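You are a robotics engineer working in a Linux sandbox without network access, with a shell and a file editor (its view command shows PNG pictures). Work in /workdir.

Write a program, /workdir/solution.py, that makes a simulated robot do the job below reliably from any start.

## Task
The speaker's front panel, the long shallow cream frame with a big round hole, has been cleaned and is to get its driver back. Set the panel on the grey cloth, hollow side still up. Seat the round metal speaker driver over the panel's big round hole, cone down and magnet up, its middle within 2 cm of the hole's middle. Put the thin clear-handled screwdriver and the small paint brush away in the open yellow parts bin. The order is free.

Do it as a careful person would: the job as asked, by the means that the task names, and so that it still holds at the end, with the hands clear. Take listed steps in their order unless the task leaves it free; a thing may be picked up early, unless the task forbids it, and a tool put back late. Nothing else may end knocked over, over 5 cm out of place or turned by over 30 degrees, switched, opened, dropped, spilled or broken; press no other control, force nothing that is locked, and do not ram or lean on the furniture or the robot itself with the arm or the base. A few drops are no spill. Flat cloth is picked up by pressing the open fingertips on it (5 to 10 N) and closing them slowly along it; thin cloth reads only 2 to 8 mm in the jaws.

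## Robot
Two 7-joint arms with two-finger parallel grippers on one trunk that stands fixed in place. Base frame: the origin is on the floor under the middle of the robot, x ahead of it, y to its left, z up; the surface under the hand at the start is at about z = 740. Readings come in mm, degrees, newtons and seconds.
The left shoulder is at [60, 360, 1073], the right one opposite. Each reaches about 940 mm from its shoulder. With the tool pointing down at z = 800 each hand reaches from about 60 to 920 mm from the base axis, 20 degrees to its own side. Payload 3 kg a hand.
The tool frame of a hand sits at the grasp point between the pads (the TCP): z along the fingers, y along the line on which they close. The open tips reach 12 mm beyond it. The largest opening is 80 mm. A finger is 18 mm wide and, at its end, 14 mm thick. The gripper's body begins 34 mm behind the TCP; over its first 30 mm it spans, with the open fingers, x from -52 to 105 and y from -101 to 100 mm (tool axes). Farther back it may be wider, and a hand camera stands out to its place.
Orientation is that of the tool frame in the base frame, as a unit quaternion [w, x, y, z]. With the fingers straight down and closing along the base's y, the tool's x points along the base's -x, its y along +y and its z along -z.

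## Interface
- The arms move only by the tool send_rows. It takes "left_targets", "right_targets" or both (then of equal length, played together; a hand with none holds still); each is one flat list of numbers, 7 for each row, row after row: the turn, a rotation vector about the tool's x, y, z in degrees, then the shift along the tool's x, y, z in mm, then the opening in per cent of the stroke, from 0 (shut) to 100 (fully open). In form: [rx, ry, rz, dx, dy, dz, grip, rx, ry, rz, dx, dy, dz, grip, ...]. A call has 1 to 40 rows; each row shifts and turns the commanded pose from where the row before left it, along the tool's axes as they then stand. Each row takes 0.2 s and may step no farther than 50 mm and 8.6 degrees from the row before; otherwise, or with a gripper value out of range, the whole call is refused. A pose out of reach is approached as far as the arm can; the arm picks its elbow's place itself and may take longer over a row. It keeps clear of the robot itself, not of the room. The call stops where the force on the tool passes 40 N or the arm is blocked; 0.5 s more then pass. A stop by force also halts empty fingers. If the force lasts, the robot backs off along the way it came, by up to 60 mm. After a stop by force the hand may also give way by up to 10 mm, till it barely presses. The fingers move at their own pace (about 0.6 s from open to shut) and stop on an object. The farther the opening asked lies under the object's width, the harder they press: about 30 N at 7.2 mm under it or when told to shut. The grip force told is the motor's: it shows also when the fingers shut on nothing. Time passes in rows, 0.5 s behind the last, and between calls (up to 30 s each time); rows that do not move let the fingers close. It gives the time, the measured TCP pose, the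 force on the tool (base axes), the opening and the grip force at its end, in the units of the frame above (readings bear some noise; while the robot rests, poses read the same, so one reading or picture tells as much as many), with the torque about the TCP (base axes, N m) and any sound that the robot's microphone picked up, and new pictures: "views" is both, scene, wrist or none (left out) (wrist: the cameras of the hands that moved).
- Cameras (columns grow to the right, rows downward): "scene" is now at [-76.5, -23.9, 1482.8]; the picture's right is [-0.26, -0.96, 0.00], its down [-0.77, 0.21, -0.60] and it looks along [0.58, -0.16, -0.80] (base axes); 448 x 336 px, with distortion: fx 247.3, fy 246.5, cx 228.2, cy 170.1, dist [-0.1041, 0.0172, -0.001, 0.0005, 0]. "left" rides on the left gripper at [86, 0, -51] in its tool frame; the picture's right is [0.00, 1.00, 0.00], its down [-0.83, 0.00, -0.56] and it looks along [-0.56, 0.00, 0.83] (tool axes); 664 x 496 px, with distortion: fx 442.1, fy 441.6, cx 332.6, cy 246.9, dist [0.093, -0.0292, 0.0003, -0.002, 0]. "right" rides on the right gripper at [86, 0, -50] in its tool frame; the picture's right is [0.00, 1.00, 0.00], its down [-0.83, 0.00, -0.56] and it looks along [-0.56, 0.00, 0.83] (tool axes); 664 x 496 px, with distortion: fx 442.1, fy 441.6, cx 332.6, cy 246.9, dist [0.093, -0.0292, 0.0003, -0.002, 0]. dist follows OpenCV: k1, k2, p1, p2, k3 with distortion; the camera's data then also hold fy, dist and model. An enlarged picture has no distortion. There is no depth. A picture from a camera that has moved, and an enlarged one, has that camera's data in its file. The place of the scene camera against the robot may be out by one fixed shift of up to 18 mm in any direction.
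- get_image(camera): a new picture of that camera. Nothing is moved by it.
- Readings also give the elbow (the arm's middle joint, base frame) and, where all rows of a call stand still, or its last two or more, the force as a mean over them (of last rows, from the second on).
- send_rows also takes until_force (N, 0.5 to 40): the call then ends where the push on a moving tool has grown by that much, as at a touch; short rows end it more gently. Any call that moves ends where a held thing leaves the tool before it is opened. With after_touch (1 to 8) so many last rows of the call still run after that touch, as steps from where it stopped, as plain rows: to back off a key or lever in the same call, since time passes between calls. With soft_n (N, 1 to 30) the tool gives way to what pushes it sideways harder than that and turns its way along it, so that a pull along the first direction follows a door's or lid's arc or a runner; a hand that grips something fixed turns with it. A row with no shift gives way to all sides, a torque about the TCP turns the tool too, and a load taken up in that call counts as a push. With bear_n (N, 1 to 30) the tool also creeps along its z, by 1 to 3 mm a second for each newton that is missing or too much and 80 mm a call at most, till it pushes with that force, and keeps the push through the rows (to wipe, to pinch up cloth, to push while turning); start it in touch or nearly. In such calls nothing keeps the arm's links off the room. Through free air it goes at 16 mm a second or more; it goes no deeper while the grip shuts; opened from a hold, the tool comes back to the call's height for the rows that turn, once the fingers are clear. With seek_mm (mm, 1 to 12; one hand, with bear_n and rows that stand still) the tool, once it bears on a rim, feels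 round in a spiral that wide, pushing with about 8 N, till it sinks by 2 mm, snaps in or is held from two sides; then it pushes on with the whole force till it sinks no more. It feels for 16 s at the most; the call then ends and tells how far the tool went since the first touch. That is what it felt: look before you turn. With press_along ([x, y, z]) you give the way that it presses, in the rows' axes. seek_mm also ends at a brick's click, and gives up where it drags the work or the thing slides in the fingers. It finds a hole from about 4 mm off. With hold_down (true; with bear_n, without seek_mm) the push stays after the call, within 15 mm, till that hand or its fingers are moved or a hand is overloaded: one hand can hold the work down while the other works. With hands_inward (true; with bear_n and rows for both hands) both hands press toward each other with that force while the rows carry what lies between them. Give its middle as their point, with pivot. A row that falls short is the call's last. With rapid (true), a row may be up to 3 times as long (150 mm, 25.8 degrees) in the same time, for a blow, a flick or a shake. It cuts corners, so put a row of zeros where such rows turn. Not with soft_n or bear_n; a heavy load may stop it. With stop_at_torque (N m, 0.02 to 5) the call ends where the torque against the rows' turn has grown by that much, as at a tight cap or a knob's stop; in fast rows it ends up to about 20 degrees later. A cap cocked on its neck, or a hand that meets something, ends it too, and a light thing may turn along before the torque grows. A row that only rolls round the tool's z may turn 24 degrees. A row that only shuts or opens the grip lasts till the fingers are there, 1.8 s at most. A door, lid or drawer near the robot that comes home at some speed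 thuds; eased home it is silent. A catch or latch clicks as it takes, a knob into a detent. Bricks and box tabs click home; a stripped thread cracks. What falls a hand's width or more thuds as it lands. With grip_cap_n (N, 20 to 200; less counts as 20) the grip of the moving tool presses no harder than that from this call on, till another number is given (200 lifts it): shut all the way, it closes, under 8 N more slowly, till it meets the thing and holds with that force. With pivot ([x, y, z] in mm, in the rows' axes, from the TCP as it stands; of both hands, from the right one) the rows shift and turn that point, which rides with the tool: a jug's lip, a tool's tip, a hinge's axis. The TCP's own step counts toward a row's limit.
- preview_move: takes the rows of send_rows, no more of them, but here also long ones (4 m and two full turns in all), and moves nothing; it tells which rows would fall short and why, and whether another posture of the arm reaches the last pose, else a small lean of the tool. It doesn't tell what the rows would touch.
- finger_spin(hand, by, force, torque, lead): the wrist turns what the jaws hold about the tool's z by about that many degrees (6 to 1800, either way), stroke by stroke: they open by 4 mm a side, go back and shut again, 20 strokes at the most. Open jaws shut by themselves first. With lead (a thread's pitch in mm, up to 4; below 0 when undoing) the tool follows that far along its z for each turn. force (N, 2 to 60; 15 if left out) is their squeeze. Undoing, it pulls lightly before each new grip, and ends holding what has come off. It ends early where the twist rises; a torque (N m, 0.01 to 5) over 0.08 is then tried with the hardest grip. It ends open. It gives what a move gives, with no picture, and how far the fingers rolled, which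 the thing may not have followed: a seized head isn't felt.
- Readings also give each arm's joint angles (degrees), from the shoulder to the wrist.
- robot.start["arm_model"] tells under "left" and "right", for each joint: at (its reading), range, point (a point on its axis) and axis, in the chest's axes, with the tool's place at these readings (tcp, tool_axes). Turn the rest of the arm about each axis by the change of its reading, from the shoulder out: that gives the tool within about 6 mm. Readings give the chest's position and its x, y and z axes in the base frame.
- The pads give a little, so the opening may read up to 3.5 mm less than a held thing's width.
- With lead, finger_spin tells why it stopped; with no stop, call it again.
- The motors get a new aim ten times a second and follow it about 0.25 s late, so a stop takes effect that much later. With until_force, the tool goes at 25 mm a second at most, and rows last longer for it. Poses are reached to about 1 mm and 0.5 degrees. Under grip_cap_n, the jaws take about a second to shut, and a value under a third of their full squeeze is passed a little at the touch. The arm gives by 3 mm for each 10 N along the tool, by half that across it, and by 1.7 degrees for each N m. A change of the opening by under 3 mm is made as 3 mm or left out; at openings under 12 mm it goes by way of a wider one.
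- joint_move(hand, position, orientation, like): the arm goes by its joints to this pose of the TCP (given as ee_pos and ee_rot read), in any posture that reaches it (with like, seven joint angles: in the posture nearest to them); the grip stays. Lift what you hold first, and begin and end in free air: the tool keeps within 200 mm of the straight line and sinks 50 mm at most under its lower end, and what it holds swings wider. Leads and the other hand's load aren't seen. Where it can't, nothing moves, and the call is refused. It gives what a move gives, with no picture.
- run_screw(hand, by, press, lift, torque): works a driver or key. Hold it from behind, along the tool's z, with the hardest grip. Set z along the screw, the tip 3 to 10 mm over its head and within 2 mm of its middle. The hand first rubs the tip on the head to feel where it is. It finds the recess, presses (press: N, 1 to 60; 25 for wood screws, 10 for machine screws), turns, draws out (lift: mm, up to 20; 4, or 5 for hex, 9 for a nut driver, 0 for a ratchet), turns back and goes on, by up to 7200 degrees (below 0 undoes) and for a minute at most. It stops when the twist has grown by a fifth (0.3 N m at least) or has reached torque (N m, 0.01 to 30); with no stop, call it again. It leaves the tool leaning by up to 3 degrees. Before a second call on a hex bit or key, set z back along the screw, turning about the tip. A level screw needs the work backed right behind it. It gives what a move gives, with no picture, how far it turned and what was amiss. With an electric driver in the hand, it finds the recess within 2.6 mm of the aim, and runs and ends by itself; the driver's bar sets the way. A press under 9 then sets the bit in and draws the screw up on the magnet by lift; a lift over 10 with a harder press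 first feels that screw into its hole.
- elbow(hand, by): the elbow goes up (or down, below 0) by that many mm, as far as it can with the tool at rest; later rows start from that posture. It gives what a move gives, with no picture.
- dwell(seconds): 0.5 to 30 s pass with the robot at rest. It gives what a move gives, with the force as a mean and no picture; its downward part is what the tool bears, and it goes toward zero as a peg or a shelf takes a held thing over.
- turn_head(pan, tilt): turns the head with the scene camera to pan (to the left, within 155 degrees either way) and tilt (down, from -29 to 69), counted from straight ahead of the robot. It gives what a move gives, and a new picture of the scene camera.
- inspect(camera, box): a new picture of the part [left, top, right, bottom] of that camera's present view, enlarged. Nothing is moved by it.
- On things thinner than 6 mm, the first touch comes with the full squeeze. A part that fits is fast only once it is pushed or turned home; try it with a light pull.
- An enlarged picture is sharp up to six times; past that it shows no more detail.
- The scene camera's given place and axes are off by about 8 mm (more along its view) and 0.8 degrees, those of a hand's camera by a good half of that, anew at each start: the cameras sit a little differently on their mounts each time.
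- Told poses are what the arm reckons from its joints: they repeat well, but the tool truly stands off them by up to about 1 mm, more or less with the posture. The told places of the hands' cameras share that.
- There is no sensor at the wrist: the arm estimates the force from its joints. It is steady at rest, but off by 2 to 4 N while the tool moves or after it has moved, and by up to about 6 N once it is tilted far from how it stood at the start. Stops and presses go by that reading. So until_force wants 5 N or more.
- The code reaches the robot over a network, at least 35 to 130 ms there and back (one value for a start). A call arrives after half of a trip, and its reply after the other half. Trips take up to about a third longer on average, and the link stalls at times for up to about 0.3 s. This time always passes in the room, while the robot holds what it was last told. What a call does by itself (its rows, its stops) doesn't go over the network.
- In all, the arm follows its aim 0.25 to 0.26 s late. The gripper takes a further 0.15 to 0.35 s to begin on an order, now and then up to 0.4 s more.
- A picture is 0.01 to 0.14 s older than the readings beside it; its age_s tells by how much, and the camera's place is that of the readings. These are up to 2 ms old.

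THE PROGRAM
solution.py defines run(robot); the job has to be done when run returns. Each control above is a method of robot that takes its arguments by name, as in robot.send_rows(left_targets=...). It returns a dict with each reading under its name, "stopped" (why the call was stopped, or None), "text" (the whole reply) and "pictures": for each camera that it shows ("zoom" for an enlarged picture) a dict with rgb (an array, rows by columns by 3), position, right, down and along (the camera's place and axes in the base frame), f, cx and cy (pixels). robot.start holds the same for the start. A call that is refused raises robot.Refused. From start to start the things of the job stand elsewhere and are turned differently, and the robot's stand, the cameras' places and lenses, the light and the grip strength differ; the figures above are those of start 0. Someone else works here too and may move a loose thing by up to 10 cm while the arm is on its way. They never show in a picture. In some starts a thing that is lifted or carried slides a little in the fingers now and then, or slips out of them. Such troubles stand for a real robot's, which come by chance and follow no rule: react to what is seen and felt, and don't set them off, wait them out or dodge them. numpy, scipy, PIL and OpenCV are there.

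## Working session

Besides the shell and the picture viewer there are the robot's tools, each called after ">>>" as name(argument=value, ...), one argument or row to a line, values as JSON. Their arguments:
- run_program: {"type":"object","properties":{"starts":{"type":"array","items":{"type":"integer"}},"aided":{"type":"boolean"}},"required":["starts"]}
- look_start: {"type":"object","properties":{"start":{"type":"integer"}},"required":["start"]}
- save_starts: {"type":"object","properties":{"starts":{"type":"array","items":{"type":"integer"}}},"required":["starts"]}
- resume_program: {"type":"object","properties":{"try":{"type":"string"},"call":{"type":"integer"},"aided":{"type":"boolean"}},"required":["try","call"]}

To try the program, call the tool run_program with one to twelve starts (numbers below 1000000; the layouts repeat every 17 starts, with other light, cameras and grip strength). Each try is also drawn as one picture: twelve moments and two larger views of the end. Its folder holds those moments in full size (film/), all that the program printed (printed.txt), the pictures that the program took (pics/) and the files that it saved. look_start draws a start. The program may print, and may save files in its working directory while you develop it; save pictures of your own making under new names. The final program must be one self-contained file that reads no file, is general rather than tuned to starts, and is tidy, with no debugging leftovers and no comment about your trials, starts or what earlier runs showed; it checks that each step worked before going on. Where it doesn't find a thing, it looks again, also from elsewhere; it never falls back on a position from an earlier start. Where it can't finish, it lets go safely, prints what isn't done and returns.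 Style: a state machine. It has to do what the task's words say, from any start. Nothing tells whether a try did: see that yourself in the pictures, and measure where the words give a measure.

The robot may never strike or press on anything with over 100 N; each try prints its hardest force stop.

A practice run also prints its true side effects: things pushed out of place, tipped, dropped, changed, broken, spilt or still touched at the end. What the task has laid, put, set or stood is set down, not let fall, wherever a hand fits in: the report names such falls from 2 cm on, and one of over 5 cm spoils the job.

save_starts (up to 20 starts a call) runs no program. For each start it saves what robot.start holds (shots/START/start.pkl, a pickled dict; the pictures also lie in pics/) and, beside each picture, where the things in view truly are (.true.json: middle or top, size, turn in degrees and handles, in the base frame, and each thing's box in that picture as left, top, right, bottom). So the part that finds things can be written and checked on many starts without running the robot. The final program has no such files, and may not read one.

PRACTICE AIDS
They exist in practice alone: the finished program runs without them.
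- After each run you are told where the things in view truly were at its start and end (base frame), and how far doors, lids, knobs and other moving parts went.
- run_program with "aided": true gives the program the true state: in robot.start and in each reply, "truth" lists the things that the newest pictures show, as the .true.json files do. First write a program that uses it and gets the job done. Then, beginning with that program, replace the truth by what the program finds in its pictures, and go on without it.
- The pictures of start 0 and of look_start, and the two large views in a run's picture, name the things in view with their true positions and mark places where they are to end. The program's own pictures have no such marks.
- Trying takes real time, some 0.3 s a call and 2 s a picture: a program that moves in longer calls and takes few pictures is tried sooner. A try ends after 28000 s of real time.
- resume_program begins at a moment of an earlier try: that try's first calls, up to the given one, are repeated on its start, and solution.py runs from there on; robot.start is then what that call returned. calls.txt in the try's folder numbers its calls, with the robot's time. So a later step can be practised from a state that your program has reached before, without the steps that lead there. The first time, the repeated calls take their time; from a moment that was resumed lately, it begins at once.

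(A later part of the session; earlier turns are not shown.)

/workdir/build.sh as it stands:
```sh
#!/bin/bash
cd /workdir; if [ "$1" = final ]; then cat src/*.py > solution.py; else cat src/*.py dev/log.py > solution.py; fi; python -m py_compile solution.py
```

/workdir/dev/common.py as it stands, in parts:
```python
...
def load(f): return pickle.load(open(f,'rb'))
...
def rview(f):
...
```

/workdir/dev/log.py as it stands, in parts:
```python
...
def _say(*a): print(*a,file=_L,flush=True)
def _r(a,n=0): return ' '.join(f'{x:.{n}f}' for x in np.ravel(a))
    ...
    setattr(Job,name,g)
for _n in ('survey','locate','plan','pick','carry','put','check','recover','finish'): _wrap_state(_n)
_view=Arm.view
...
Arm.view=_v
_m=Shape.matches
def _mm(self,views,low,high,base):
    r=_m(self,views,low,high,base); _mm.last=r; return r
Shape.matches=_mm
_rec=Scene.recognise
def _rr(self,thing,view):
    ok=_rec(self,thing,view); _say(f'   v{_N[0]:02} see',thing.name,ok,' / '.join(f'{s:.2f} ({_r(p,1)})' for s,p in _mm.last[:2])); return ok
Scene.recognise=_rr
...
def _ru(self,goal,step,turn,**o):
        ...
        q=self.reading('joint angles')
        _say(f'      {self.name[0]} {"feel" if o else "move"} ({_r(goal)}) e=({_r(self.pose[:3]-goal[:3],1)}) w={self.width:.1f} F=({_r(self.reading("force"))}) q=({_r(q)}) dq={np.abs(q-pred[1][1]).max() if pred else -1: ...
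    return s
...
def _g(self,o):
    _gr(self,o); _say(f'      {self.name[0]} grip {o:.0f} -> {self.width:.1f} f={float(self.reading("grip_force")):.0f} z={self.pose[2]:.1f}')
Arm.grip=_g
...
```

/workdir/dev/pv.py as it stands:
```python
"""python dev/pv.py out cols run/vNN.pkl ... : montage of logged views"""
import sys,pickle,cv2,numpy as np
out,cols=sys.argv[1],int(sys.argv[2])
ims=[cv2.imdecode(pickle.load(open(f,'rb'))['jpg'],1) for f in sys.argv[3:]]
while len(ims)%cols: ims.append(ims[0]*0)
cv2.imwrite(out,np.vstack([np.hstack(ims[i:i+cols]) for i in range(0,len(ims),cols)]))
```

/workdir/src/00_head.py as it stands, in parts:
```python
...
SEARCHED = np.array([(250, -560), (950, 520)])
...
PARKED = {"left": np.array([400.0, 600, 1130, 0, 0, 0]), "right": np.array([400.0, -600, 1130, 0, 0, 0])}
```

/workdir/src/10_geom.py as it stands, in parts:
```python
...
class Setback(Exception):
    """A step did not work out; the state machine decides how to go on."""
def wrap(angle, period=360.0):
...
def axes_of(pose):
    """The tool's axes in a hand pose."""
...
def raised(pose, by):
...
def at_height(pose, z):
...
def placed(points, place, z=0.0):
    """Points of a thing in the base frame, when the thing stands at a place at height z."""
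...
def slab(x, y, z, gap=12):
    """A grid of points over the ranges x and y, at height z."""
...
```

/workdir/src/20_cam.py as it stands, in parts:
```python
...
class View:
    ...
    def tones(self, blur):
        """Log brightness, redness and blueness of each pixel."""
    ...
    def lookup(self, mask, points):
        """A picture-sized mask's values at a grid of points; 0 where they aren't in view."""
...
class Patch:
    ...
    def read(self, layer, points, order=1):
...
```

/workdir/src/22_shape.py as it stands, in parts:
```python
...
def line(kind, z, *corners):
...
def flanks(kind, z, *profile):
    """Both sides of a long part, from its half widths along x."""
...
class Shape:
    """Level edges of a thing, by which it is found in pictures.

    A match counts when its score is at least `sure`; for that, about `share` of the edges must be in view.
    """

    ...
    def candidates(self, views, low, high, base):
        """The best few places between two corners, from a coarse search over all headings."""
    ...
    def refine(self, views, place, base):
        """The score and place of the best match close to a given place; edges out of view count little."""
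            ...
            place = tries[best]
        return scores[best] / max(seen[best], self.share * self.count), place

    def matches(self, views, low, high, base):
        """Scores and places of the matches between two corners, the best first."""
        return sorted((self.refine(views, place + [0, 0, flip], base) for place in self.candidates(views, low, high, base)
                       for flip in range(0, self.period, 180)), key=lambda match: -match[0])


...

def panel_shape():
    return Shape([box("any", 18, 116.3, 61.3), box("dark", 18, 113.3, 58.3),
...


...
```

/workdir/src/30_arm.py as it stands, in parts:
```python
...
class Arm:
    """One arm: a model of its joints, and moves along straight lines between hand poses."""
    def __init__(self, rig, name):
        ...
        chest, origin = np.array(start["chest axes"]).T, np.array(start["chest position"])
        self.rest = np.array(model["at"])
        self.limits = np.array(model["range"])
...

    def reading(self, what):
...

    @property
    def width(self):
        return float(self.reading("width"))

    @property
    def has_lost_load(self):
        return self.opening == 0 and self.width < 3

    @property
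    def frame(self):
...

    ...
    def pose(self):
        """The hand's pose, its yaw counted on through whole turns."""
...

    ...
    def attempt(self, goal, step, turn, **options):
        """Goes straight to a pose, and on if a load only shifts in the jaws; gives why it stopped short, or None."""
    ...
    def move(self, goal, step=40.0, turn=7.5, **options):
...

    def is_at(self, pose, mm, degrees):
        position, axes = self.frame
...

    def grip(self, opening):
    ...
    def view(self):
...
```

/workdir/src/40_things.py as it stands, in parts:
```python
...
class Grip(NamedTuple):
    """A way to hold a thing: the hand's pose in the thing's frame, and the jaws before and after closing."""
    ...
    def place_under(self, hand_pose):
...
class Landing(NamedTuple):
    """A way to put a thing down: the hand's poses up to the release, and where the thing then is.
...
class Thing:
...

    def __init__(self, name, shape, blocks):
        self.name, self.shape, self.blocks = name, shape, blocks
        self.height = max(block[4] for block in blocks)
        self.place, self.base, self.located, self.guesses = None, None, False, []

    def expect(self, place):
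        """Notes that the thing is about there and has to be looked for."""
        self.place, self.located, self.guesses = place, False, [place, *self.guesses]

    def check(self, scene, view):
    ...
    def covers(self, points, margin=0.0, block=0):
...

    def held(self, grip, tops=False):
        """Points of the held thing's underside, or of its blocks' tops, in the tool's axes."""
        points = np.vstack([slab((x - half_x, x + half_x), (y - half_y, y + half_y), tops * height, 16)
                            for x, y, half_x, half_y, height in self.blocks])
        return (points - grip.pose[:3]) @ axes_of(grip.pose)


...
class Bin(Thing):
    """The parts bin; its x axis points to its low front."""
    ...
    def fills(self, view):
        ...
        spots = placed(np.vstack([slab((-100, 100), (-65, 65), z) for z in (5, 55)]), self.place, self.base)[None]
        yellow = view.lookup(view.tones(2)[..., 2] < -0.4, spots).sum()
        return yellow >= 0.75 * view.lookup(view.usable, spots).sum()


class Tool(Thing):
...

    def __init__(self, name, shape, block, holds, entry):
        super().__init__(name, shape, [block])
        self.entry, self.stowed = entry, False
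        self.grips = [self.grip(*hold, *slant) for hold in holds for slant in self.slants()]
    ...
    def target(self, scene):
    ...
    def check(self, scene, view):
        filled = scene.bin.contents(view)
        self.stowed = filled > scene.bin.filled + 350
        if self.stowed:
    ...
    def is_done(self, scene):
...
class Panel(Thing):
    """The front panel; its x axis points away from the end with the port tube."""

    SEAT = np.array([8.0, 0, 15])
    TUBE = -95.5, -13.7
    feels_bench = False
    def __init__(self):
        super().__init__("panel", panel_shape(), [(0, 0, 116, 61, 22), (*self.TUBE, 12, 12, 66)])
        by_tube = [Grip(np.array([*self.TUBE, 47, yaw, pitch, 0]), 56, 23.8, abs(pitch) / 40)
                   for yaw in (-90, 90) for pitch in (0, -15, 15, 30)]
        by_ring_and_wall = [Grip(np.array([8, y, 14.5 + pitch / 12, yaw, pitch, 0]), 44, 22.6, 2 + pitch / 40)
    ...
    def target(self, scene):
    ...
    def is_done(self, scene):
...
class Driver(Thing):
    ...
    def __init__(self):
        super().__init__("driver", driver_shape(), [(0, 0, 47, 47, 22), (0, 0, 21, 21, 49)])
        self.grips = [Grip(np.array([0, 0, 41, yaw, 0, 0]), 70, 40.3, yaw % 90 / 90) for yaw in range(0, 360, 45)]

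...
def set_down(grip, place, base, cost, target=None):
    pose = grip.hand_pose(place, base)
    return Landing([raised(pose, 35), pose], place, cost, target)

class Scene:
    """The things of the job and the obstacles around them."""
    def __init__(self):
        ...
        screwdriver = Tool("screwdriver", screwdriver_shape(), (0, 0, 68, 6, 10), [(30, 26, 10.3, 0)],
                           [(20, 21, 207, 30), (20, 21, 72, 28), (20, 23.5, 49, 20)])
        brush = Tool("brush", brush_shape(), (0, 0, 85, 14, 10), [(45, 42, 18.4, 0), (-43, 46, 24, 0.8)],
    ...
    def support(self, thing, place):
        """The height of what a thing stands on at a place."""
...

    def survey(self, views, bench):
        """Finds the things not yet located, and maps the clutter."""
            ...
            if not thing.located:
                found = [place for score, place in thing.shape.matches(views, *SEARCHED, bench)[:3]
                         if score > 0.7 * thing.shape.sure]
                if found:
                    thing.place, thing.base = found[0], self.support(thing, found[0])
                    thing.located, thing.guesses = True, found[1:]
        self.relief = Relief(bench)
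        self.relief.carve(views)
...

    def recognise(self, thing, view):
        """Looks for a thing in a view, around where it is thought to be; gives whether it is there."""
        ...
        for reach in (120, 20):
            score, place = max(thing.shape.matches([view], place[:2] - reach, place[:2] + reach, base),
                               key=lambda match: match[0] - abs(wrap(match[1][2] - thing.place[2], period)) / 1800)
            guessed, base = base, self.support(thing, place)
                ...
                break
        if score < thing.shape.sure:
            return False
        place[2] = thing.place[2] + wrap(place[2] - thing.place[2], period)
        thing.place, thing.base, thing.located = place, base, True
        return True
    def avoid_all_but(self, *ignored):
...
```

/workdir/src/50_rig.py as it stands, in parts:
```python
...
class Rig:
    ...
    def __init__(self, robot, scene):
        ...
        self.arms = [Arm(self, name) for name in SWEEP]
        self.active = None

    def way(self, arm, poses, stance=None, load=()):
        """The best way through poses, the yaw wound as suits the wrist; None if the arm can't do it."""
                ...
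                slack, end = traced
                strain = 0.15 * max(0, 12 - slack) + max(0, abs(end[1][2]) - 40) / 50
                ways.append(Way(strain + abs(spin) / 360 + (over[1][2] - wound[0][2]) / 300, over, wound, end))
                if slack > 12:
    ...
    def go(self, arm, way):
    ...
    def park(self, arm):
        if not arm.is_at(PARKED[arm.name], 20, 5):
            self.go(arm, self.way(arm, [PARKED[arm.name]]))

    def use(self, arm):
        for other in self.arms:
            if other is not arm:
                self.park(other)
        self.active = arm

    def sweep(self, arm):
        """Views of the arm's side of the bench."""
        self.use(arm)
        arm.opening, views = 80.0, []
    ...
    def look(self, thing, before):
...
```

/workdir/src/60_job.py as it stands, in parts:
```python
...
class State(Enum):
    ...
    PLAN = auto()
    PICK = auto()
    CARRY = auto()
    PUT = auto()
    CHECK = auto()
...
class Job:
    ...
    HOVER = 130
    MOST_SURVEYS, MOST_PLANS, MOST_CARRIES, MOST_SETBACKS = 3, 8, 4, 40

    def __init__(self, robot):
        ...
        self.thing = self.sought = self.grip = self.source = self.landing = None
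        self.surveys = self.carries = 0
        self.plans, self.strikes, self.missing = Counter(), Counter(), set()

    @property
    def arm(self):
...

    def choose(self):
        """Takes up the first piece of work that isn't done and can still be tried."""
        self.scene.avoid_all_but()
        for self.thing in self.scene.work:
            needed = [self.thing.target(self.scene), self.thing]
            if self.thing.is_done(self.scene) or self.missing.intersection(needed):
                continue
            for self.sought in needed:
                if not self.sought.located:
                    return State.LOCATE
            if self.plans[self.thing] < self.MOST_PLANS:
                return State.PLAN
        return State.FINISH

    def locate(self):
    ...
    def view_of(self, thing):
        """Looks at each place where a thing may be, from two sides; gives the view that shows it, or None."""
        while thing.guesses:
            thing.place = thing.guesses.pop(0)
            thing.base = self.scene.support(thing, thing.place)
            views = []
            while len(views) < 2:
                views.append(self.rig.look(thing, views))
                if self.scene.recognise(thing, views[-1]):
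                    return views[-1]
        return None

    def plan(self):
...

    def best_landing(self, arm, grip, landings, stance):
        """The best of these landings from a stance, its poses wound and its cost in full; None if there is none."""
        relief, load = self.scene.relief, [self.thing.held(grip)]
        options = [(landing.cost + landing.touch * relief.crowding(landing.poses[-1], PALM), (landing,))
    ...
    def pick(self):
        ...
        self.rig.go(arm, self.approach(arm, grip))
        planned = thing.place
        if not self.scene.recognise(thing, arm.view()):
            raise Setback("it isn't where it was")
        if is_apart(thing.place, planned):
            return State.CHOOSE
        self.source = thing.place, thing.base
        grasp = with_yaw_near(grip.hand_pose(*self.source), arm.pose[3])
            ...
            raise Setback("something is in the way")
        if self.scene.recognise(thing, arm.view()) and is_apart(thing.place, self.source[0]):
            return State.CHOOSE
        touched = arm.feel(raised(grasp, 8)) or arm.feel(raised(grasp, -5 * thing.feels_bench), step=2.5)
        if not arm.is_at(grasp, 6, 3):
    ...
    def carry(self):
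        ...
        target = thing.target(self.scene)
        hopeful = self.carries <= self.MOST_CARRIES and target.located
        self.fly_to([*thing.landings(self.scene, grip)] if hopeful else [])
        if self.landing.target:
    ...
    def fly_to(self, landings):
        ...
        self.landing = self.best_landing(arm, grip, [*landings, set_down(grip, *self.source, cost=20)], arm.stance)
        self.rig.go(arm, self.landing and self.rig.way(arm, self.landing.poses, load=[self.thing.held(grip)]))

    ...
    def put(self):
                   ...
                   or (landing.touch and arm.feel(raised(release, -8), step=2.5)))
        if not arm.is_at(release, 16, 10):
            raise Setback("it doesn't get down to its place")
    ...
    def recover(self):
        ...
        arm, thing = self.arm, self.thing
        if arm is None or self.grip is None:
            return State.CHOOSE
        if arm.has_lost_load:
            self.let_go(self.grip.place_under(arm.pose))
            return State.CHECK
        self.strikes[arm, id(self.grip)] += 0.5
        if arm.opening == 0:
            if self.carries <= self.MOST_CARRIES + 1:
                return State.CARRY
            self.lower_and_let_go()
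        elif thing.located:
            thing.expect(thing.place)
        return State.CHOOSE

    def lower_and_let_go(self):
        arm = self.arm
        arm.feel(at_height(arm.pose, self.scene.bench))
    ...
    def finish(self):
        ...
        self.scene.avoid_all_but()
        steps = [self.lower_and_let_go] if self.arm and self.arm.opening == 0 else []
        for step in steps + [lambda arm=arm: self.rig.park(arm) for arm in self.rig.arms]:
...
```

View /tmp/a.png

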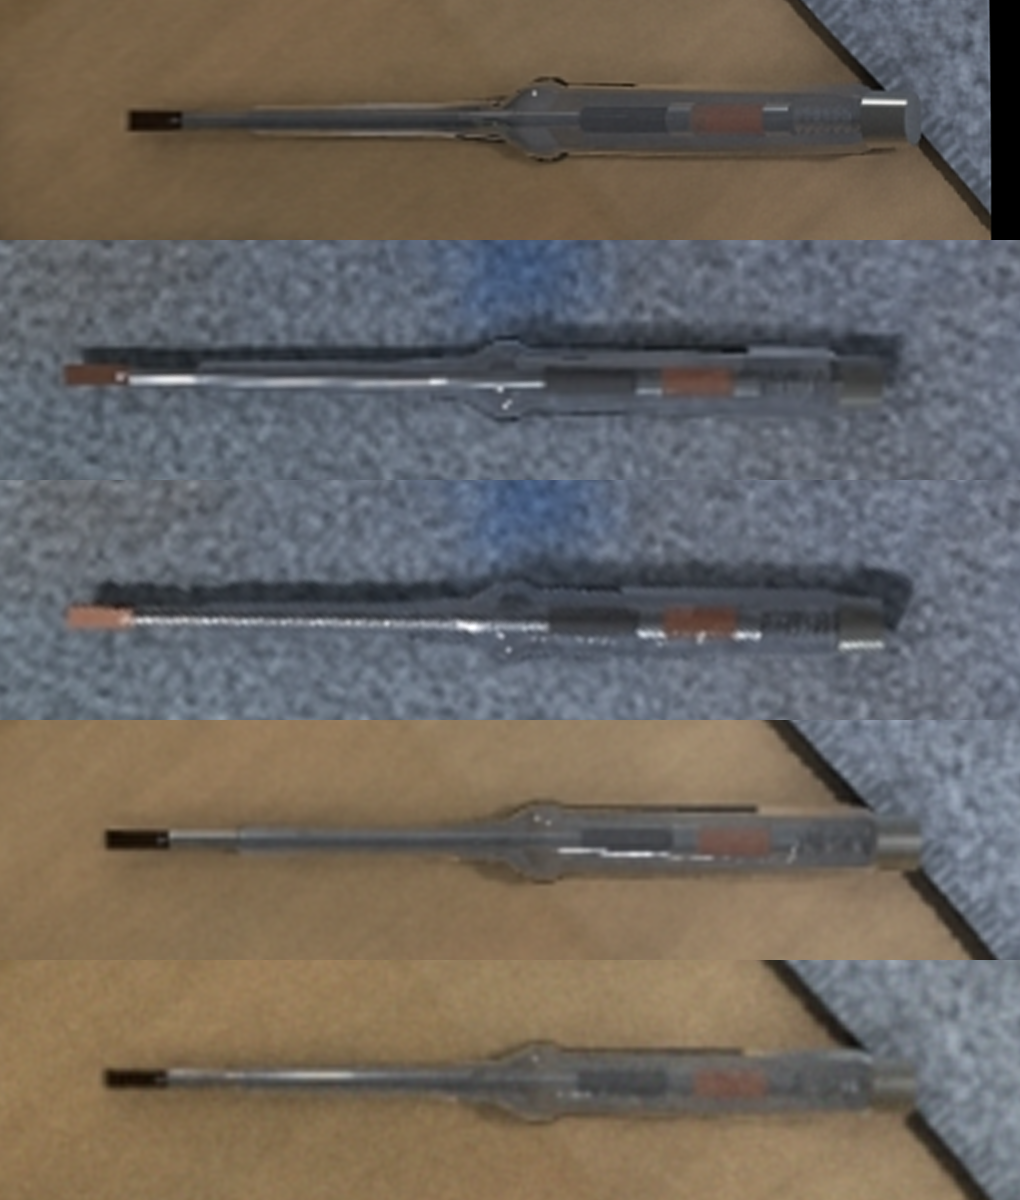

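```bash
cd /workdir/dev && time python t_plan.py 1
```

```text
1 scr l x31,[180,-6,0] c0.0/0.5/6.4 z40 sp130 1s | scr l x31,[180,-6,0] c0.0/0.7/1.2 z186 sp-234 1s | bru l x-44,[0,-6,0] c0.0/0.1/1.4 z204 sp-81 0s | pan l x-96,[-90,0,0] c0.0/0.2/0.3 z69 sp88 0s | dri l x0,[90,0,0] c0.0/0.0/0.1 z90 sp-2 0s
real	0m3.939s
user	0m4.090s
sys	0m0.052s
```

```bash
cd /workdir && python dev/sum.py runs/011_start3 runs/010_*; grep -n "" runs/012_start1/log.txt | sed -n '/PLAN brush/,$p' | grep -v "^[0-9]*:      l move.*w=7\|w=80" | sed -n 1,48p | cut -c1-150; grep -n "fills" runs/012_*/log.txt
```

```text
84:== PLAN brush t=152
85:   plan left -44 0 14 0 -6 0
86:== PICK brush t=152
87:      l move (815 335 899 -153 -6 0) e=(0.8 -0.5 1.1) w=45.5 F=(0 0 0) q=(-32 81 81 56 -73 92 -130) dq=2 
88:      l feel (815 335 883 -153 -6 0) e=(0.3 0.1 -0.4) w=45.5 F=(-0 0 0) q=(-32 82 80 57 -73 90 -129) dq=1 
89:   v20 see brush True 1.06 (772.3 313.3 207.3) / 0.48 (722.0 283.0 33.9)
90:      l move (811 333 883 -153 -6 0) e=(-0.8 1.0 -0.0) w=45.5 F=(-0 2 -0) q=(-34 82 80 60 -73 89 -128) dq=1 
91:      l feel (811 333 808 -153 -6 0) e=(0.4 -1.4 -0.4) w=45.5 F=(-2 1 0) q=(-32 86 74 58 -73 83 -129) dq=2 
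92:   v21 see brush True 0.89 (771.7 313.0 207.2) / 0.48 (798.7 326.3 203.1)
93:      l feel (811 333 761 -153 -6 0) e=(0.0 -0.3 0.4) w=45.5 F=(-0 1 -1) q=(-29 86 66 56 -68 77 -131) dq=7 
94:      l feel (811 333 748 -153 -6 0) e=(0.1 -1.2 5.2) w=45.5 F=(-0 1 -1) q=(-29 86 65 55 -68 76 -131) dq=1 STOP stopped in row 6 (left hand): the f
95:      l move (812 332 754 -153 -6 -0) e=(-0.1 1.1 0.2) w=45.5 F=(-0 0 -2) q=(-29 86 65 55 -67 76 -131) dq=0 
96:      l grip 0 -> 24.2 f=30 z=754.3
97:== CARRY brush t=168
98:      l move (811 333 957 -153 -6 -0) e=(0.2 -0.7 -157.3) w=0.0 F=(-0 0 -2) q=(-30 82 66 58 -65 79 -131) dq=12 STOP stopped in row 4 (left hand): t
99:   !! Setback it has slipped out of the fingers
100:== RECOVER brush t=170
101:      l grip 46 -> 46.5 f=0 z=799.7
102:      l feel (812 333 890 -153 -6 0) e=(0.5 0.3 0.4) w=46.5 F=(-0 0 -2) q=(-31 74 68 59 -60 85 -131) dq=2 
103:== CHECK brush t=175
107:   v22 see bin True 1.05 (752.0 102.0 36.1) / 0.66 (752.0 102.0 216.4)
108:   filled 0 False
109:== LOCATE brush t=180
112:   v23 see brush True 1.19 (775.5 319.3 -151.6) / 0.42 (775.2 319.6 387.6)
113:== PLAN brush t=183
114:   plan left -44 0 14 0 -6 0
115:== PICK brush t=183
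116:      l move (814 340 883 -152 -6 0) e=(0.0 0.4 0.3) w=46.0 F=(-1 1 0) q=(-31 74 67 58 -60 84 -130) dq=1 
117:   v24 see brush True 1.08 (773.2 318.3 -151.6) / 0.47 (723.2 286.6 35.4)
118:      l move (812 339 883 -152 -6 0) e=(-0.1 0.2 -0.4) w=46.0 F=(-0 1 -0) q=(-32 74 67 60 -60 83 -130) dq=0 
119:      l feel (812 339 808 -152 -6 0) e=(-0.7 -0.2 -0.0) w=46.0 F=(-1 1 -1) q=(-31 80 65 59 -63 79 -130) dq=1 
120:   v25 see brush True 0.90 (772.9 317.6 -151.6) / 0.44 (736.2 299.9 24.1)
121:      l feel (812 339 761 -152 -6 0) e=(0.3 -0.2 -0.1) w=46.0 F=(-1 -0 -0) q=(-29 84 62 56 -64 75 -131) dq=1 
122:      l feel (812 339 748 -152 -6 0) e=(0.2 -0.7 5.3) w=46.0 F=(-1 0 0) q=(-28 85 62 55 -64 75 -131) dq=1 STOP stopped in row 6 (left hand): the f
123:      l move (812 338 754 -151 -6 -0) e=(0.2 1.2 0.0) w=46.0 F=(-1 0 -1) q=(-28 85 62 55 -64 75 -131) dq=0 
124:      l grip 0 -> 24.2 f=30 z=754.2
125:== CARRY brush t=198
126:      l move (812 340 957 -151 -6 -0) e=(1.0 0.4 -54.4) w=0.0 F=(-1 2 -2) q=(-31 73 68 58 -59 85 -130) dq=5 STOP stopped in row 13 (left hand): th
127:   !! Setback it has slipped out of the fingers
128:== RECOVER brush t=201
129:      l grip 46 -> 46.0 f=0 z=902.2
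130:      l feel (813 340 992 -151 -6 -0) e=(0.3 0.1 0.3) w=46.0 F=(-0 0 -2) q=(-28 67 68 52 -54 93 -133) dq=2 
131:== CHECK brush t=207
133:   v26 see bin True 1.04 (752.0 102.5 36.1) / 0.64 (752.0 102.0 216.4)
134:   filled 0 False
135:== LOCATE brush t=209
138:   v27 see brush True 1.18 (781.3 323.0 -142.1) / 0.45 (781.0 323.7 397.6)
139:== PLAN brush t=212
runs/012_start0/log.txt:49:   v17 fills 128 129
runs/012_start0/log.txt:81:   v22 fills 137 137
runs/012_start1/log.txt:209:   v38 fills 127 145
runs/012_start2/log.txt:53:   v17 fills 126 139
runs/012_start2/log.txt:86:   v22 fills 137 137
runs/012_start4/log.txt:55:   v17 fills 121 122
runs/012_start4/log.txt:95:   v24 fills 135 135
runs/012_start5/log.txt:49:   v17 fills 115 123
runs/012_start5/log.txt:82:   v22 fills 170 180
runs/012_start6/log.txt:52:   v17 fills 62 125
runs/012_start6/log.txt:66:   v19 fills 58 125
runs/012_start6/log.txt:109:   v25 fills 133 133Traceback (most recent call last):
  File "/workdir/dev/sum.py", line 25, in <module>
    e=re.search(r'e=\(([^)]*)\)',l).group(1).split(); out.append(f'touch{e[2]}')
      ^^^^^^^^^^^^^^^^^^^^^^^^^^^^^^^^^^^
AttributeError: 'NoneType' object has no attribute 'group'
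```

```bash
cd /workdir && grep -n "plan left\|plan right\|grip 0\|slipped\|held t" runs/011_start3/log.txt | cut -c1-140;  sed -n '139,172p' runs/012_start1/log.txt | grep "grip\|STOP\|see\|plan" | cut -c1-130; python dev/pv.py /tmp/a.png 2 runs/012_start6/v17.pkl runs/012_start4/v17.pkl runs/012_start1/v25.pkl runs/012_start1/v29.pkl
```

```text
31:   plan left 31 -0 14 180 -6 0
41:      l grip 0 -> 10.4 f=22 z=754.1
61:   plan left 46 -0 14 180 -6 0
73:      l grip 0 -> 18.0 f=21 z=754.3
75:      l move (695 405 960 -64 -6 0) z=822.1 w=0.0 F=(-0 1 -1) q=(-7 34 2 109 8 34 -75) dq=15 STOP stopped in row 6 (left hand): the held 
76:   !! Setback it has slipped out of the fingers
90:   plan left 46 -0 14 180 -6 0
101:      l grip 0 -> 18.0 f=21 z=754.1
121:   plan left -96 -14 47 90 0 0
131:   plan left -96 -14 47 90 15 0
141:      l grip 0 -> 24.4 f=21 z=788.8
157:   plan left 0 0 41 90 0 0
167:      l grip 0 -> 40.7 f=21 z=781.0
   plan left -44 0 14 0 -6 0
   v28 see brush True 1.04 (779.3 321.4 -142.1) / 0.41 (750.6 294.0 41.9)
   v29 see brush False 0.65 (770.6 265.0 216.2) / 0.45 (766.6 265.0 398.5)
      l feel (814 348 748 -142 -6 0) e=(0.8 -0.8 11.3) w=46.0 F=(-1 1 0) q=(-28 83 59 56 -60 73 -123) dq=1 STOP stopped in row 4 (
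   v30 see brush True 1.19 (766.0 261.4 -144.5) / 0.43 (716.0 230.4 28.9)
   plan left -44 -1 17 0 -6 5
   v31 see brush True 1.05 (764.0 260.0 -144.5) / 0.55 (722.0 178.4 38.0)
   v32 see brush True 0.94 (763.0 259.4 -144.5) / 0.51 (787.6 276.7 211.1)
      l feel (799 287 751 -144 -6 5) e=(-0.2 0.6 4.8) w=46.0 F=(-1 -0 1) q=(-31 81 60 67 -61 65 -118) dq=1 STOP stopped in row 6 (
      l grip 0 -> 22.3 f=30 z=761.4
      l move (800 287 961 -145 -6 5) e=(-0.3 0.3 -179.1) w=0.0 F=(-1 0 -2) q=(-32 79 61 68 -59 66 -118) dq=14 STOP stopped in row 
```

View /tmp/a.png

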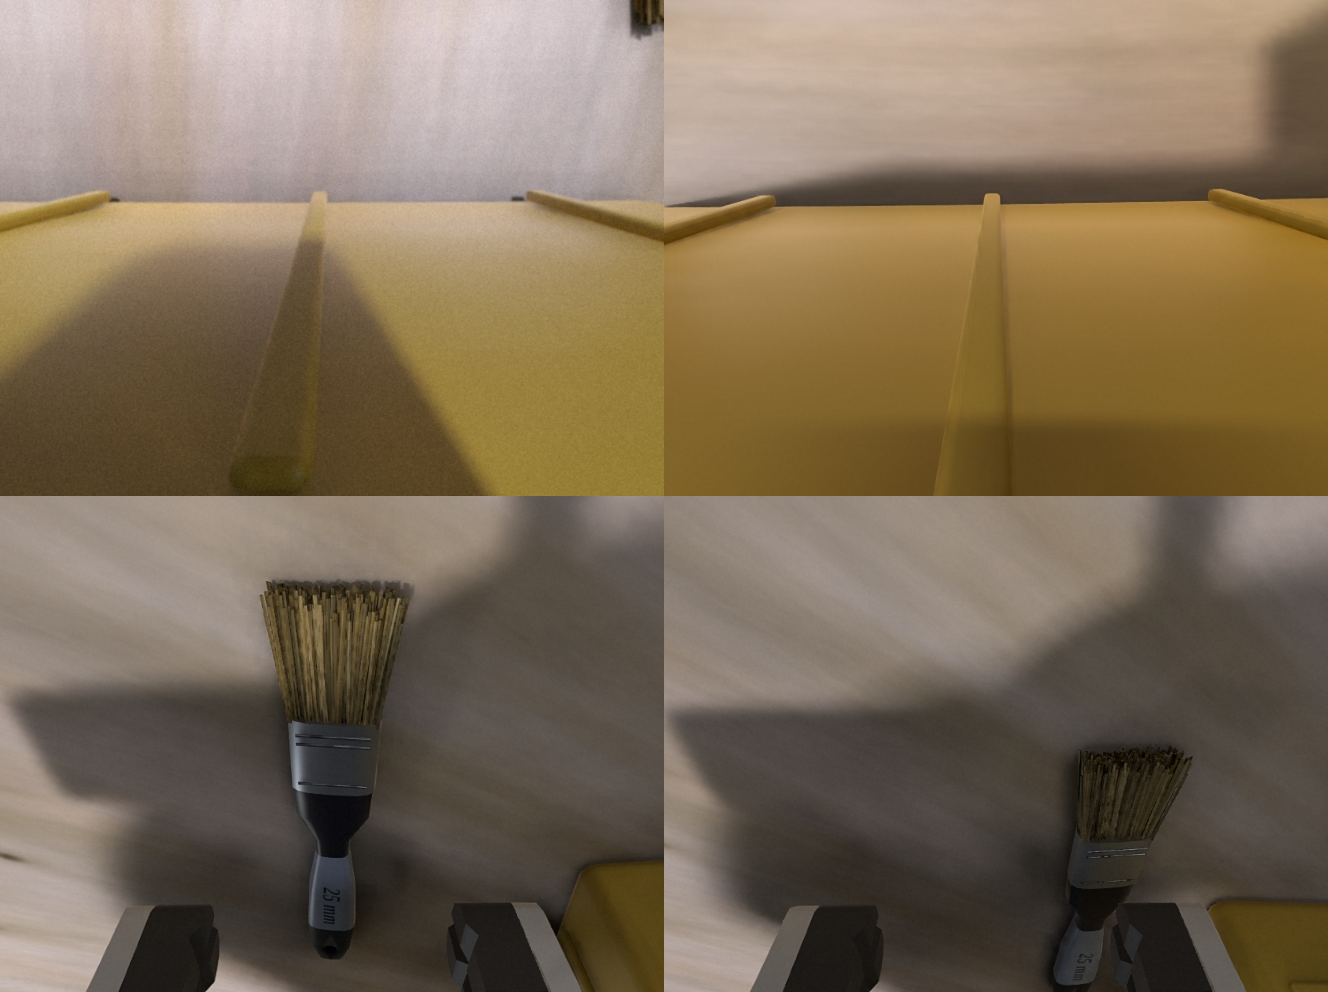

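```bash
cd /workdir && cp -r src /tmp/src_012 && python - <<'E'
import re
def sub(f,a,b,n=1):
    s=open(f).read(); assert s.count(a)>=1,(f,a); open(f,'w').write(s.replace(a,b) if n==0 else s.replace(a,b,n))
S='src/22_shape.py'
sub(S,'''    A match counts when its score is at least `sure`; for that, about `share` of the edges must be in view.
''','''    A match scores 1 when the edges show with the mean strength `sure` and `share` of them are in view.
''')
sub(S,"return scores[best] / max(seen[best], self.share * self.count), place","return scores[best] / max(seen[best], self.share * self.count) / self.sure, place")
sub(S,'''        """Scores and places of the matches between two corners, the best first."""
        return sorted((self.refine(views, place + [0, 0, flip], base) for place in self.candidates(views, low, high, base)
                       for flip in range(0, self.period, 180)), key=lambda match: -match[0])
''','''        """Scores and places of the matches between two corners."""
        return [self.refine(views, place + [0, 0, flip], base)
                for place in self.candidates(views, low, high, base) for flip in range(0, self.period, 180)]
''')
sub(S,'''def panel_shape():''','''def screwdriver_on_cloth_shape():
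    """On grey the clear handle has no colour of its own; its lamp and the copper tip stand out instead."""
    marks = [line(kind, z, (last, half), (first, half), (first, -half), (last, -half), (last, half))
             for kind in ("red", "yellow") for z, first, last, half in ((5, 31, 43, 2.5), (2, -68, -57, 1.8))]
    return Shape([*marks, *flanks("dark", 5, (10, 3.5), (66, 4.5)), *flanks("any", 3, (-56, 1.5), (-5, 1.5))],
                 1.6, 5, sure=0.7)


def panel_shape():''')

T='src/40_things.py'
sub(T,'''    def __init__(self, name, shape, blocks):
        self.name, self.shape, self.blocks = name, shape, blocks
''','''    def __init__(self, name, shape, blocks, on_cloth=None):
        self.name, self.shape, self.blocks, self.on_cloth = name, shape, blocks, on_cloth
''')
sub(T,'''        """Notes that the thing is about there and has to be looked for."""
        self.place, self.located, self.guesses = place, False, [place, *self.guesses]
''','''        """Notes that the thing is about there and has to be looked for, from three sides if need be."""
        self.place, self.located, self.guesses = place, False, [place] * 3 + self.guesses
''')
sub(T,'''    def held(self, grip, tops=False):
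        """Points of the held thing's underside, or of its blocks' tops, in the tool's axes."""
        points = np.vstack([slab((x - half_x, x + half_x), (y - half_y, y + half_y), tops * height, 16)
''','''    @property
    def slide(self):
        """How far the thing may sink in the fingers and still be held."""
        return max(16, self.height / 2)

    def held(self, grip, tops=False, sunk=0.0):
        """Points of the held thing's underside, or of its blocks' tops, in the tool's axes."""
        points = np.vstack([slab((x - half_x, x + half_x), (y - half_y, y + half_y), tops * height - sunk, 16)
''')
sub(T,'''        yellow = view.lookup(view.tones(2)[..., 2] < -0.4, spots).sum()
        return yellow >= 0.75 * view.lookup(view.usable, spots).sum()
''','''        blueness = view.tones(2)[..., 2]
        yellow = blueness < max(-0.4, np.percentile(blueness, 90) - 0.22)
        return view.lookup(yellow, spots).sum() >= 0.7 * view.lookup(view.usable, spots).sum()
''')
sub(T,'''    def __init__(self, name, shape, block, holds, entry):
        super().__init__(name, shape, [block])
''','''    def __init__(self, name, shape, block, holds, entry, on_cloth=None):
        super().__init__(name, shape, [block], on_cloth)
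''')
sub(T,"self.stowed = filled > scene.bin.filled + 350","self.stowed = scene.bin.covers(self.place, 40) and filled > scene.bin.filled + 350")
sub(T,'''        by_tube = [Grip(np.array([*self.TUBE, 47, yaw, pitch, 0]), 56, 23.8, abs(pitch) / 40)
                   for yaw in (-90, 90) for pitch in (0, -15, 15, 30)]''','''        by_tube = [Grip(np.array([*self.TUBE, 41, yaw, pitch, 0]), 56, 24, abs(pitch) / 40)
                   for yaw in (-82, 98) for pitch in (0, -15, 15, 30)]''')
sub(T,'''    """The front panel; its x axis points away from the end with the port tube."""''','''    """The front panel; its x axis points away from the end with the port tube.

    Held by the tube, the jaws close on the line to the panel's middle, so that its weight doesn't twist it in them.
    """''')
sub(T,"np.array([0, 0, 41, yaw, 0, 0]), 70, 40.3","np.array([0, 0, 44, yaw, 0, 0]), 70, 40.5")
sub(T,"Landing([raised(pose, 35), pose]","Landing([raised(pose, 48), pose]")
sub(T,"(20, 23.5, 49, 20)])","(20, 23.5, 49, 20)], screwdriver_on_cloth_shape())")
sub(T,'''                found = [place for score, place in thing.shape.matches(views, *SEARCHED, bench)[:3]
                         if score > 0.7 * thing.shape.sure]
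                if found:
                    thing.place, thing.base = found[0], self.support(thing, found[0])
                    thing.located, thing.guesses = True, found[1:]
''','''                matches = sorted(self.matches(thing, views, *SEARCHED, bench), key=lambda match: -match[0])
                found = [place for score, place in matches[:3] if score > 0.7]
                if found:
                    thing.place, thing.base = found[0], self.support(thing, found[0])
                    thing.located, thing.guesses = True, [place for place in found[1:] for _ in range(2)]
''')
sub(T,'''    def survey(self, views, bench):''','''    def matches(self, thing, views, low, high, base):
        matches = thing.shape.matches(views, low, high, base)
        if thing.on_cloth and self.cloth.place is not None:
            low, high = np.maximum(low, self.cloth.place[:2] - 160), np.minimum(high, self.cloth.place[:2] + 160)
            if (high - low).min() > 20:
                matches += [match for match in thing.on_cloth.matches(views, low, high, self.bench + self.cloth.height)
                            if self.cloth.covers(match[1], 20)]
        return matches

    def survey(self, views, bench):''')
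sub(T,"def recognise(self, thing, view):","def recognise(self, thing, view, enough=1.0):")
sub(T,'''            score, place = max(thing.shape.matches([view], place[:2] - reach, place[:2] + reach, base),
                               key=lambda match: match[0] - abs(wrap(match[1][2] - thing.place[2], period)) / 1800)''','''            score, place = max(self.matches(thing, [view], place[:2] - reach, place[:2] + reach, base),
                               key=lambda match: match[0] - abs(wrap(match[1][2] - thing.place[2], period)) / 1200)''')
sub(T,"if score < thing.shape.sure:","if score < enough:")
sub(T,"thing.place, thing.base, thing.located = place, base, True","thing.place, thing.base, thing.located, thing.guesses = place, base, True, []")

A='src/30_arm.py'
sub(A,'''    def is_at(self, pose, mm, degrees):''','''    def swing(self, pose):
        """Goes to a pose by its joints, into a posture like the one at the start."""
        orientation = np.roll(Rotation.from_matrix(axes_of(pose)).as_quat(), 1)
        self.rig.last = self.rig.robot.joint_move(hand=self.name, position=pose[:3].tolist(),
                                                  orientation=orientation.tolist(), like=self.rest.tolist())
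        self.yaw = pose[3]

    def is_at(self, pose, mm, degrees):''')
sub(A,'''        self.rest = np.array(model["at"])''','''        self.side = np.sign(PARKED[name][1])
        self.rest = np.array(model["at"])''')

R='src/50_rig.py'
sub(R,'''                strain = 0.15 * max(0, 12 - slack) + max(0, abs(end[1][2]) - 40) / 50
''','''                strain = (0.15 * max(0, 12 - slack) + max(0, abs(end[1][2]) - 40) / 50
                          + max(0, -arm.side * wound[-1][1] - 150) / 200)
''')
sub(R,'''        if not arm.is_at(PARKED[arm.name], 20, 5):
            self.go(arm, self.way(arm, [PARKED[arm.name]]))
''','''        if not arm.is_at(PARKED[arm.name], 20, 5):
            try:
                self.go(arm, self.way(arm, [PARKED[arm.name]]))
            except Setback:
                self.untangle(arm)

    def untangle(self, arm):
        """Takes an empty hand up out of the work, and parks it in an easy posture."""
        parked = PARKED[arm.name]
        arm.attempt(at_height(arm.pose, max(arm.pose[2], parked[2])), 20, 5)
        arm.swing(parked)
''')

J='src/60_job.py'
sub(J,"    PICK = auto()\n","    PICK = auto()\n    LIFT = auto()\n")
sub(J,"= 3, 8, 4, 40","= 4, 12, 4, 50")
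sub(J,'''    def choose(self):
        """Takes up the first piece of work that isn't done and can still be tried."""
        self.scene.avoid_all_but()
        for self.thing in self.scene.work:
            needed = [self.thing.target(self.scene), self.thing]
            if self.thing.is_done(self.scene) or self.missing.intersection(needed):
                continue
            for self.sought in needed:
                if not self.sought.located:
                    return State.LOCATE
            if self.plans[self.thing] < self.MOST_PLANS:
                return State.PLAN
        return State.FINISH
''','''    def is_open(self, thing):
        """Whether a piece of work isn't done and can still be tried."""
        scene = self.scene
        if thing.is_done(scene) or self.missing & {thing, thing.target(scene)}:
            return False
        return not thing.located or (self.plans[thing] < self.MOST_PLANS and not scene.is_laden(thing))

    def choose(self):
        """Takes up the first piece of work that is open."""
        self.scene.avoid_all_but()
        for self.thing in filter(self.is_open, self.scene.work):
            for self.sought in (self.thing.target(self.scene), self.thing):
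                if not self.sought.located:
                    return State.LOCATE
            return State.PLAN
        return State.FINISH
''')
sub(T,'''    def matches(self, thing, views''','''    def is_laden(self, thing):
        return thing is self.panel and self.driver.place is not None and self.panel.covers(self.driver.place)

    def matches(self, thing, views''')
sub(J,'''        """Looks at each place where a thing may be, from two sides; gives the view that shows it, or None."""
        while thing.guesses:
            thing.place = thing.guesses.pop(0)
            thing.base = self.scene.support(thing, thing.place)
            views = []
            while len(views) < 2:
                views.append(self.rig.look(thing, views))
                if self.scene.recognise(thing, views[-1]):
                    return views[-1]
        return None
''','''        """Looks at the places where a thing may be; gives the view that shows it, or None."""
        views = []
        while thing.guesses:
            thing.place = thing.guesses.pop(0)
            thing.base = self.scene.support(thing, thing.place)
            views.append(self.rig.look(thing, views))
            if self.scene.recognise(thing, views[-1]):
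                return views[-1]
        return None
''')
sub(J,"relief, load = self.scene.relief, [self.thing.held(grip)]","relief, load = self.scene.relief, self.load(grip)")
sub(J,"load=[self.thing.held(grip)]))","load=self.load(grip)))")
sub(J,'''    def best_landing(self''','''    def load(self, grip):
        return [self.thing.held(grip, sunk=self.thing.slide)]

    def best_landing(self''')
sub(J,'''        planned = thing.place
        if not self.scene.recognise(thing, arm.view()):
            raise Setback("it isn't where it was")
        if is_apart(thing.place, planned):
            return State.CHOOSE
        self.source''','''        if self.has_moved(thing, 1.0):
            return State.CHOOSE
        self.source''')
sub(J,'''        if self.scene.recognise(thing, arm.view()) and is_apart(thing.place, self.source[0]):
            return State.CHOOSE
''','''        if self.has_moved(thing, 0.75):
            return State.CHOOSE
''')
sub(J,'''        self.carries = 0
        return State.CARRY

''','''        return State.LIFT

    def has_moved(self, thing, enough):
        before = thing.place
        if not self.scene.recognise(thing, self.arm.view(), enough):
            raise Setback("it isn't where it was")
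        return is_apart(thing.place, before)

    def lift(self):
        """Lifts the thing; if it slides in the fingers, it is set down again to be taken anew."""
        arm, width = self.arm, self.arm.width
        self.carries = 0
        arm.move(raised(arm.pose, 75), step=12)
        if abs(arm.width - width) < 0.35 or self.plans[self.thing] > self.MOST_PLANS / 2:
            return State.CARRY
        print(f"Lift, {self.thing.name}: it has slid in the fingers")
        self.fly_to([])
        return State.PUT

''')
sub(J,'''        hopeful = self.carries <= self.MOST_CARRIES and target.located
''','''        ready = target.located and not (target in self.scene.work and self.is_open(target))
        hopeful = ready and self.carries <= self.MOST_CARRIES
''')
sub(J,"if not arm.is_at(release, 16, 10):","if not arm.is_at(release, self.thing.slide, 10):")
sub(J,'''        if arm is None or self.grip is None:
            return State.CHOOSE
        if arm.has_lost_load:
            self.let_go(self.grip.place_under(arm.pose))
            return State.CHECK
        self.strikes[arm, id(self.grip)] += 0.5
        if arm.opening == 0:
            if self.carries <= self.MOST_CARRIES + 1:
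                return State.CARRY
            self.lower_and_let_go()
        elif thing.located:
            thing.expect(thing.place)
        return State.CHOOSE
''','''        if arm.has_lost_load:
            self.let_go(self.grip.place_under(arm.pose))
            return State.CHECK
        self.strikes[arm, id(self.grip)] += 0.5
        if arm.opening == 0:
            if self.carries <= self.MOST_CARRIES + 1:
                return State.CARRY
            self.lower_and_let_go()
            return State.CHOOSE
        if thing and thing.located:
            thing.expect(thing.place)
        self.rig.untangle(arm)
        return State.CHOOSE if thing else State.SURVEY
''')
sub(R,"        self.active = None\n","        self.active = self.arms[0]\n")
sub(J,"if self.arm and self.arm.opening == 0","if self.arm.opening == 0")

D='dev/log.py'
sub(D,"'pick','carry'","'pick','lift','carry'")
sub(D,'''_m=Shape.matches
def _mm(self,views,low,high,base):
    r=_m(self,views,low,high,base); _mm.last=r; return r
Shape.matches=_mm''','''_m=Scene.matches
def _mm(self,*a):
    r=_m(self,*a); _mm.last=sorted(r,key=lambda m:-m[0]); return r
Scene.matches=_mm''')
sub(D,"def _rr(self,thing,view):\n    ok=_rec(self,thing,view)","def _rr(self,thing,view,*a):\n    ok=_rec(self,thing,view,*a)")
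sub(D,"view.lookup(view.tones(2)[..., 2] < -0.4, spots).sum()","view.lookup(view.tones(2)[..., 2] < max(-0.4,np.percentile(view.tones(2)[..., 2],90)-.22), spots).sum()")
sub(D,"('STOP '+s[:40])","('STOP '+s.split('): ')[-1][:60])")
sub(D,'''f={float(self.reading("grip_force")):.0f} z={self.pose[2]:.1f}')''','''f={float(self.reading("grip_force")):.0f} z={self.pose[2]:.1f}',self.rig.last['stopped'] or '')''')
open(D,'a').write('''_sw=Arm.swing
def _s(self,pose):
    z=self.pose[2]; _sw(self,pose); _say(f'      {self.name[0]} swing from z={z:.0f} q=({_r(self.reading("joint angles"))})',self.rig.last['stopped'] or '')
Arm.swing=_s
''')
E
./build.sh; cd dev; python - <<'E'
from common import *
sh=screwdriver_on_cloth_shape(); print(sh.count)
for f in ('v17','v18'):
    v=rview(f'/workdir/runs/012_start1/{f}.pkl')
    print(f,[(round(s,2),p.round()) for s,p in sh.matches([v],np.array([290,20]),np.array([535,260]),742.6)])
b=Bin(); b.base=740
import re
for d in sorted(glob.glob('/workdir/runs/012_*')):
    L=open(d+'/log.txt').read().splitlines()
    for l in L:
        if 'see bin True' in l: b.place=np.array(re.search(r'\(([^)]*)\)',l).group(1).split(),float)
        if ' fills ' in l:
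            v=rview(d+'/'+l.split()[0]+'.pkl')
            spots = placed(np.vstack([slab((-100, 100), (-65, 65), z) for z in (5, 55)]), b.place, 740)[None]
            bl=v.tones(2)[...,2]; th=max(-0.4,np.percentile(bl,90)-.22)
            print(d[-6:],l.split()[2:],round(th,2),v.lookup(bl<th,spots).sum(),v.lookup(v.usable,spots).sum())
E
```

```text
68
v17 [(np.float64(1.12), array([416., 139., 178.])), (np.float64(0.86), array([413., 137., 359.])), (np.float64(0.88), array([429., 133., 179.])), (np.float64(0.74), array([429., 136., 361.])), (np.float64(0.76), array([297., 120., 267.])), (np.float64(0.63), array([297., 118., 450.]))]
v18 [(np.float64(1.1), array([416., 139., 178.])), (np.float64(0.78), array([414., 137., 358.])), (np.float64(0.69), array([297., 120., 265.])), (np.float64(0.44), array([298., 123., 446.])), (np.float64(0.75), array([296., 132., 267.])), (np.float64(0.48), array([298., 127., 447.]))]
start0 ['128', '129'] -0.34 140 140
start0 ['137', '137'] -0.29 153 186
start1 ['127', '145'] -0.37 187 213
start2 ['126', '139'] -0.31 144 147
start2 ['137', '137'] -0.27 159 184
start4 ['121', '122'] -0.32 131 131
start4 ['135', '135'] -0.27 165 185
start5 ['115', '123'] -0.31 127 127
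start5 ['170', '180'] -0.28 202 228
start6 ['62', '125'] -0.22 119 131
start6 ['58', '125'] -0.22 120 132
start6 ['133', '133'] -0.2 155 184
```

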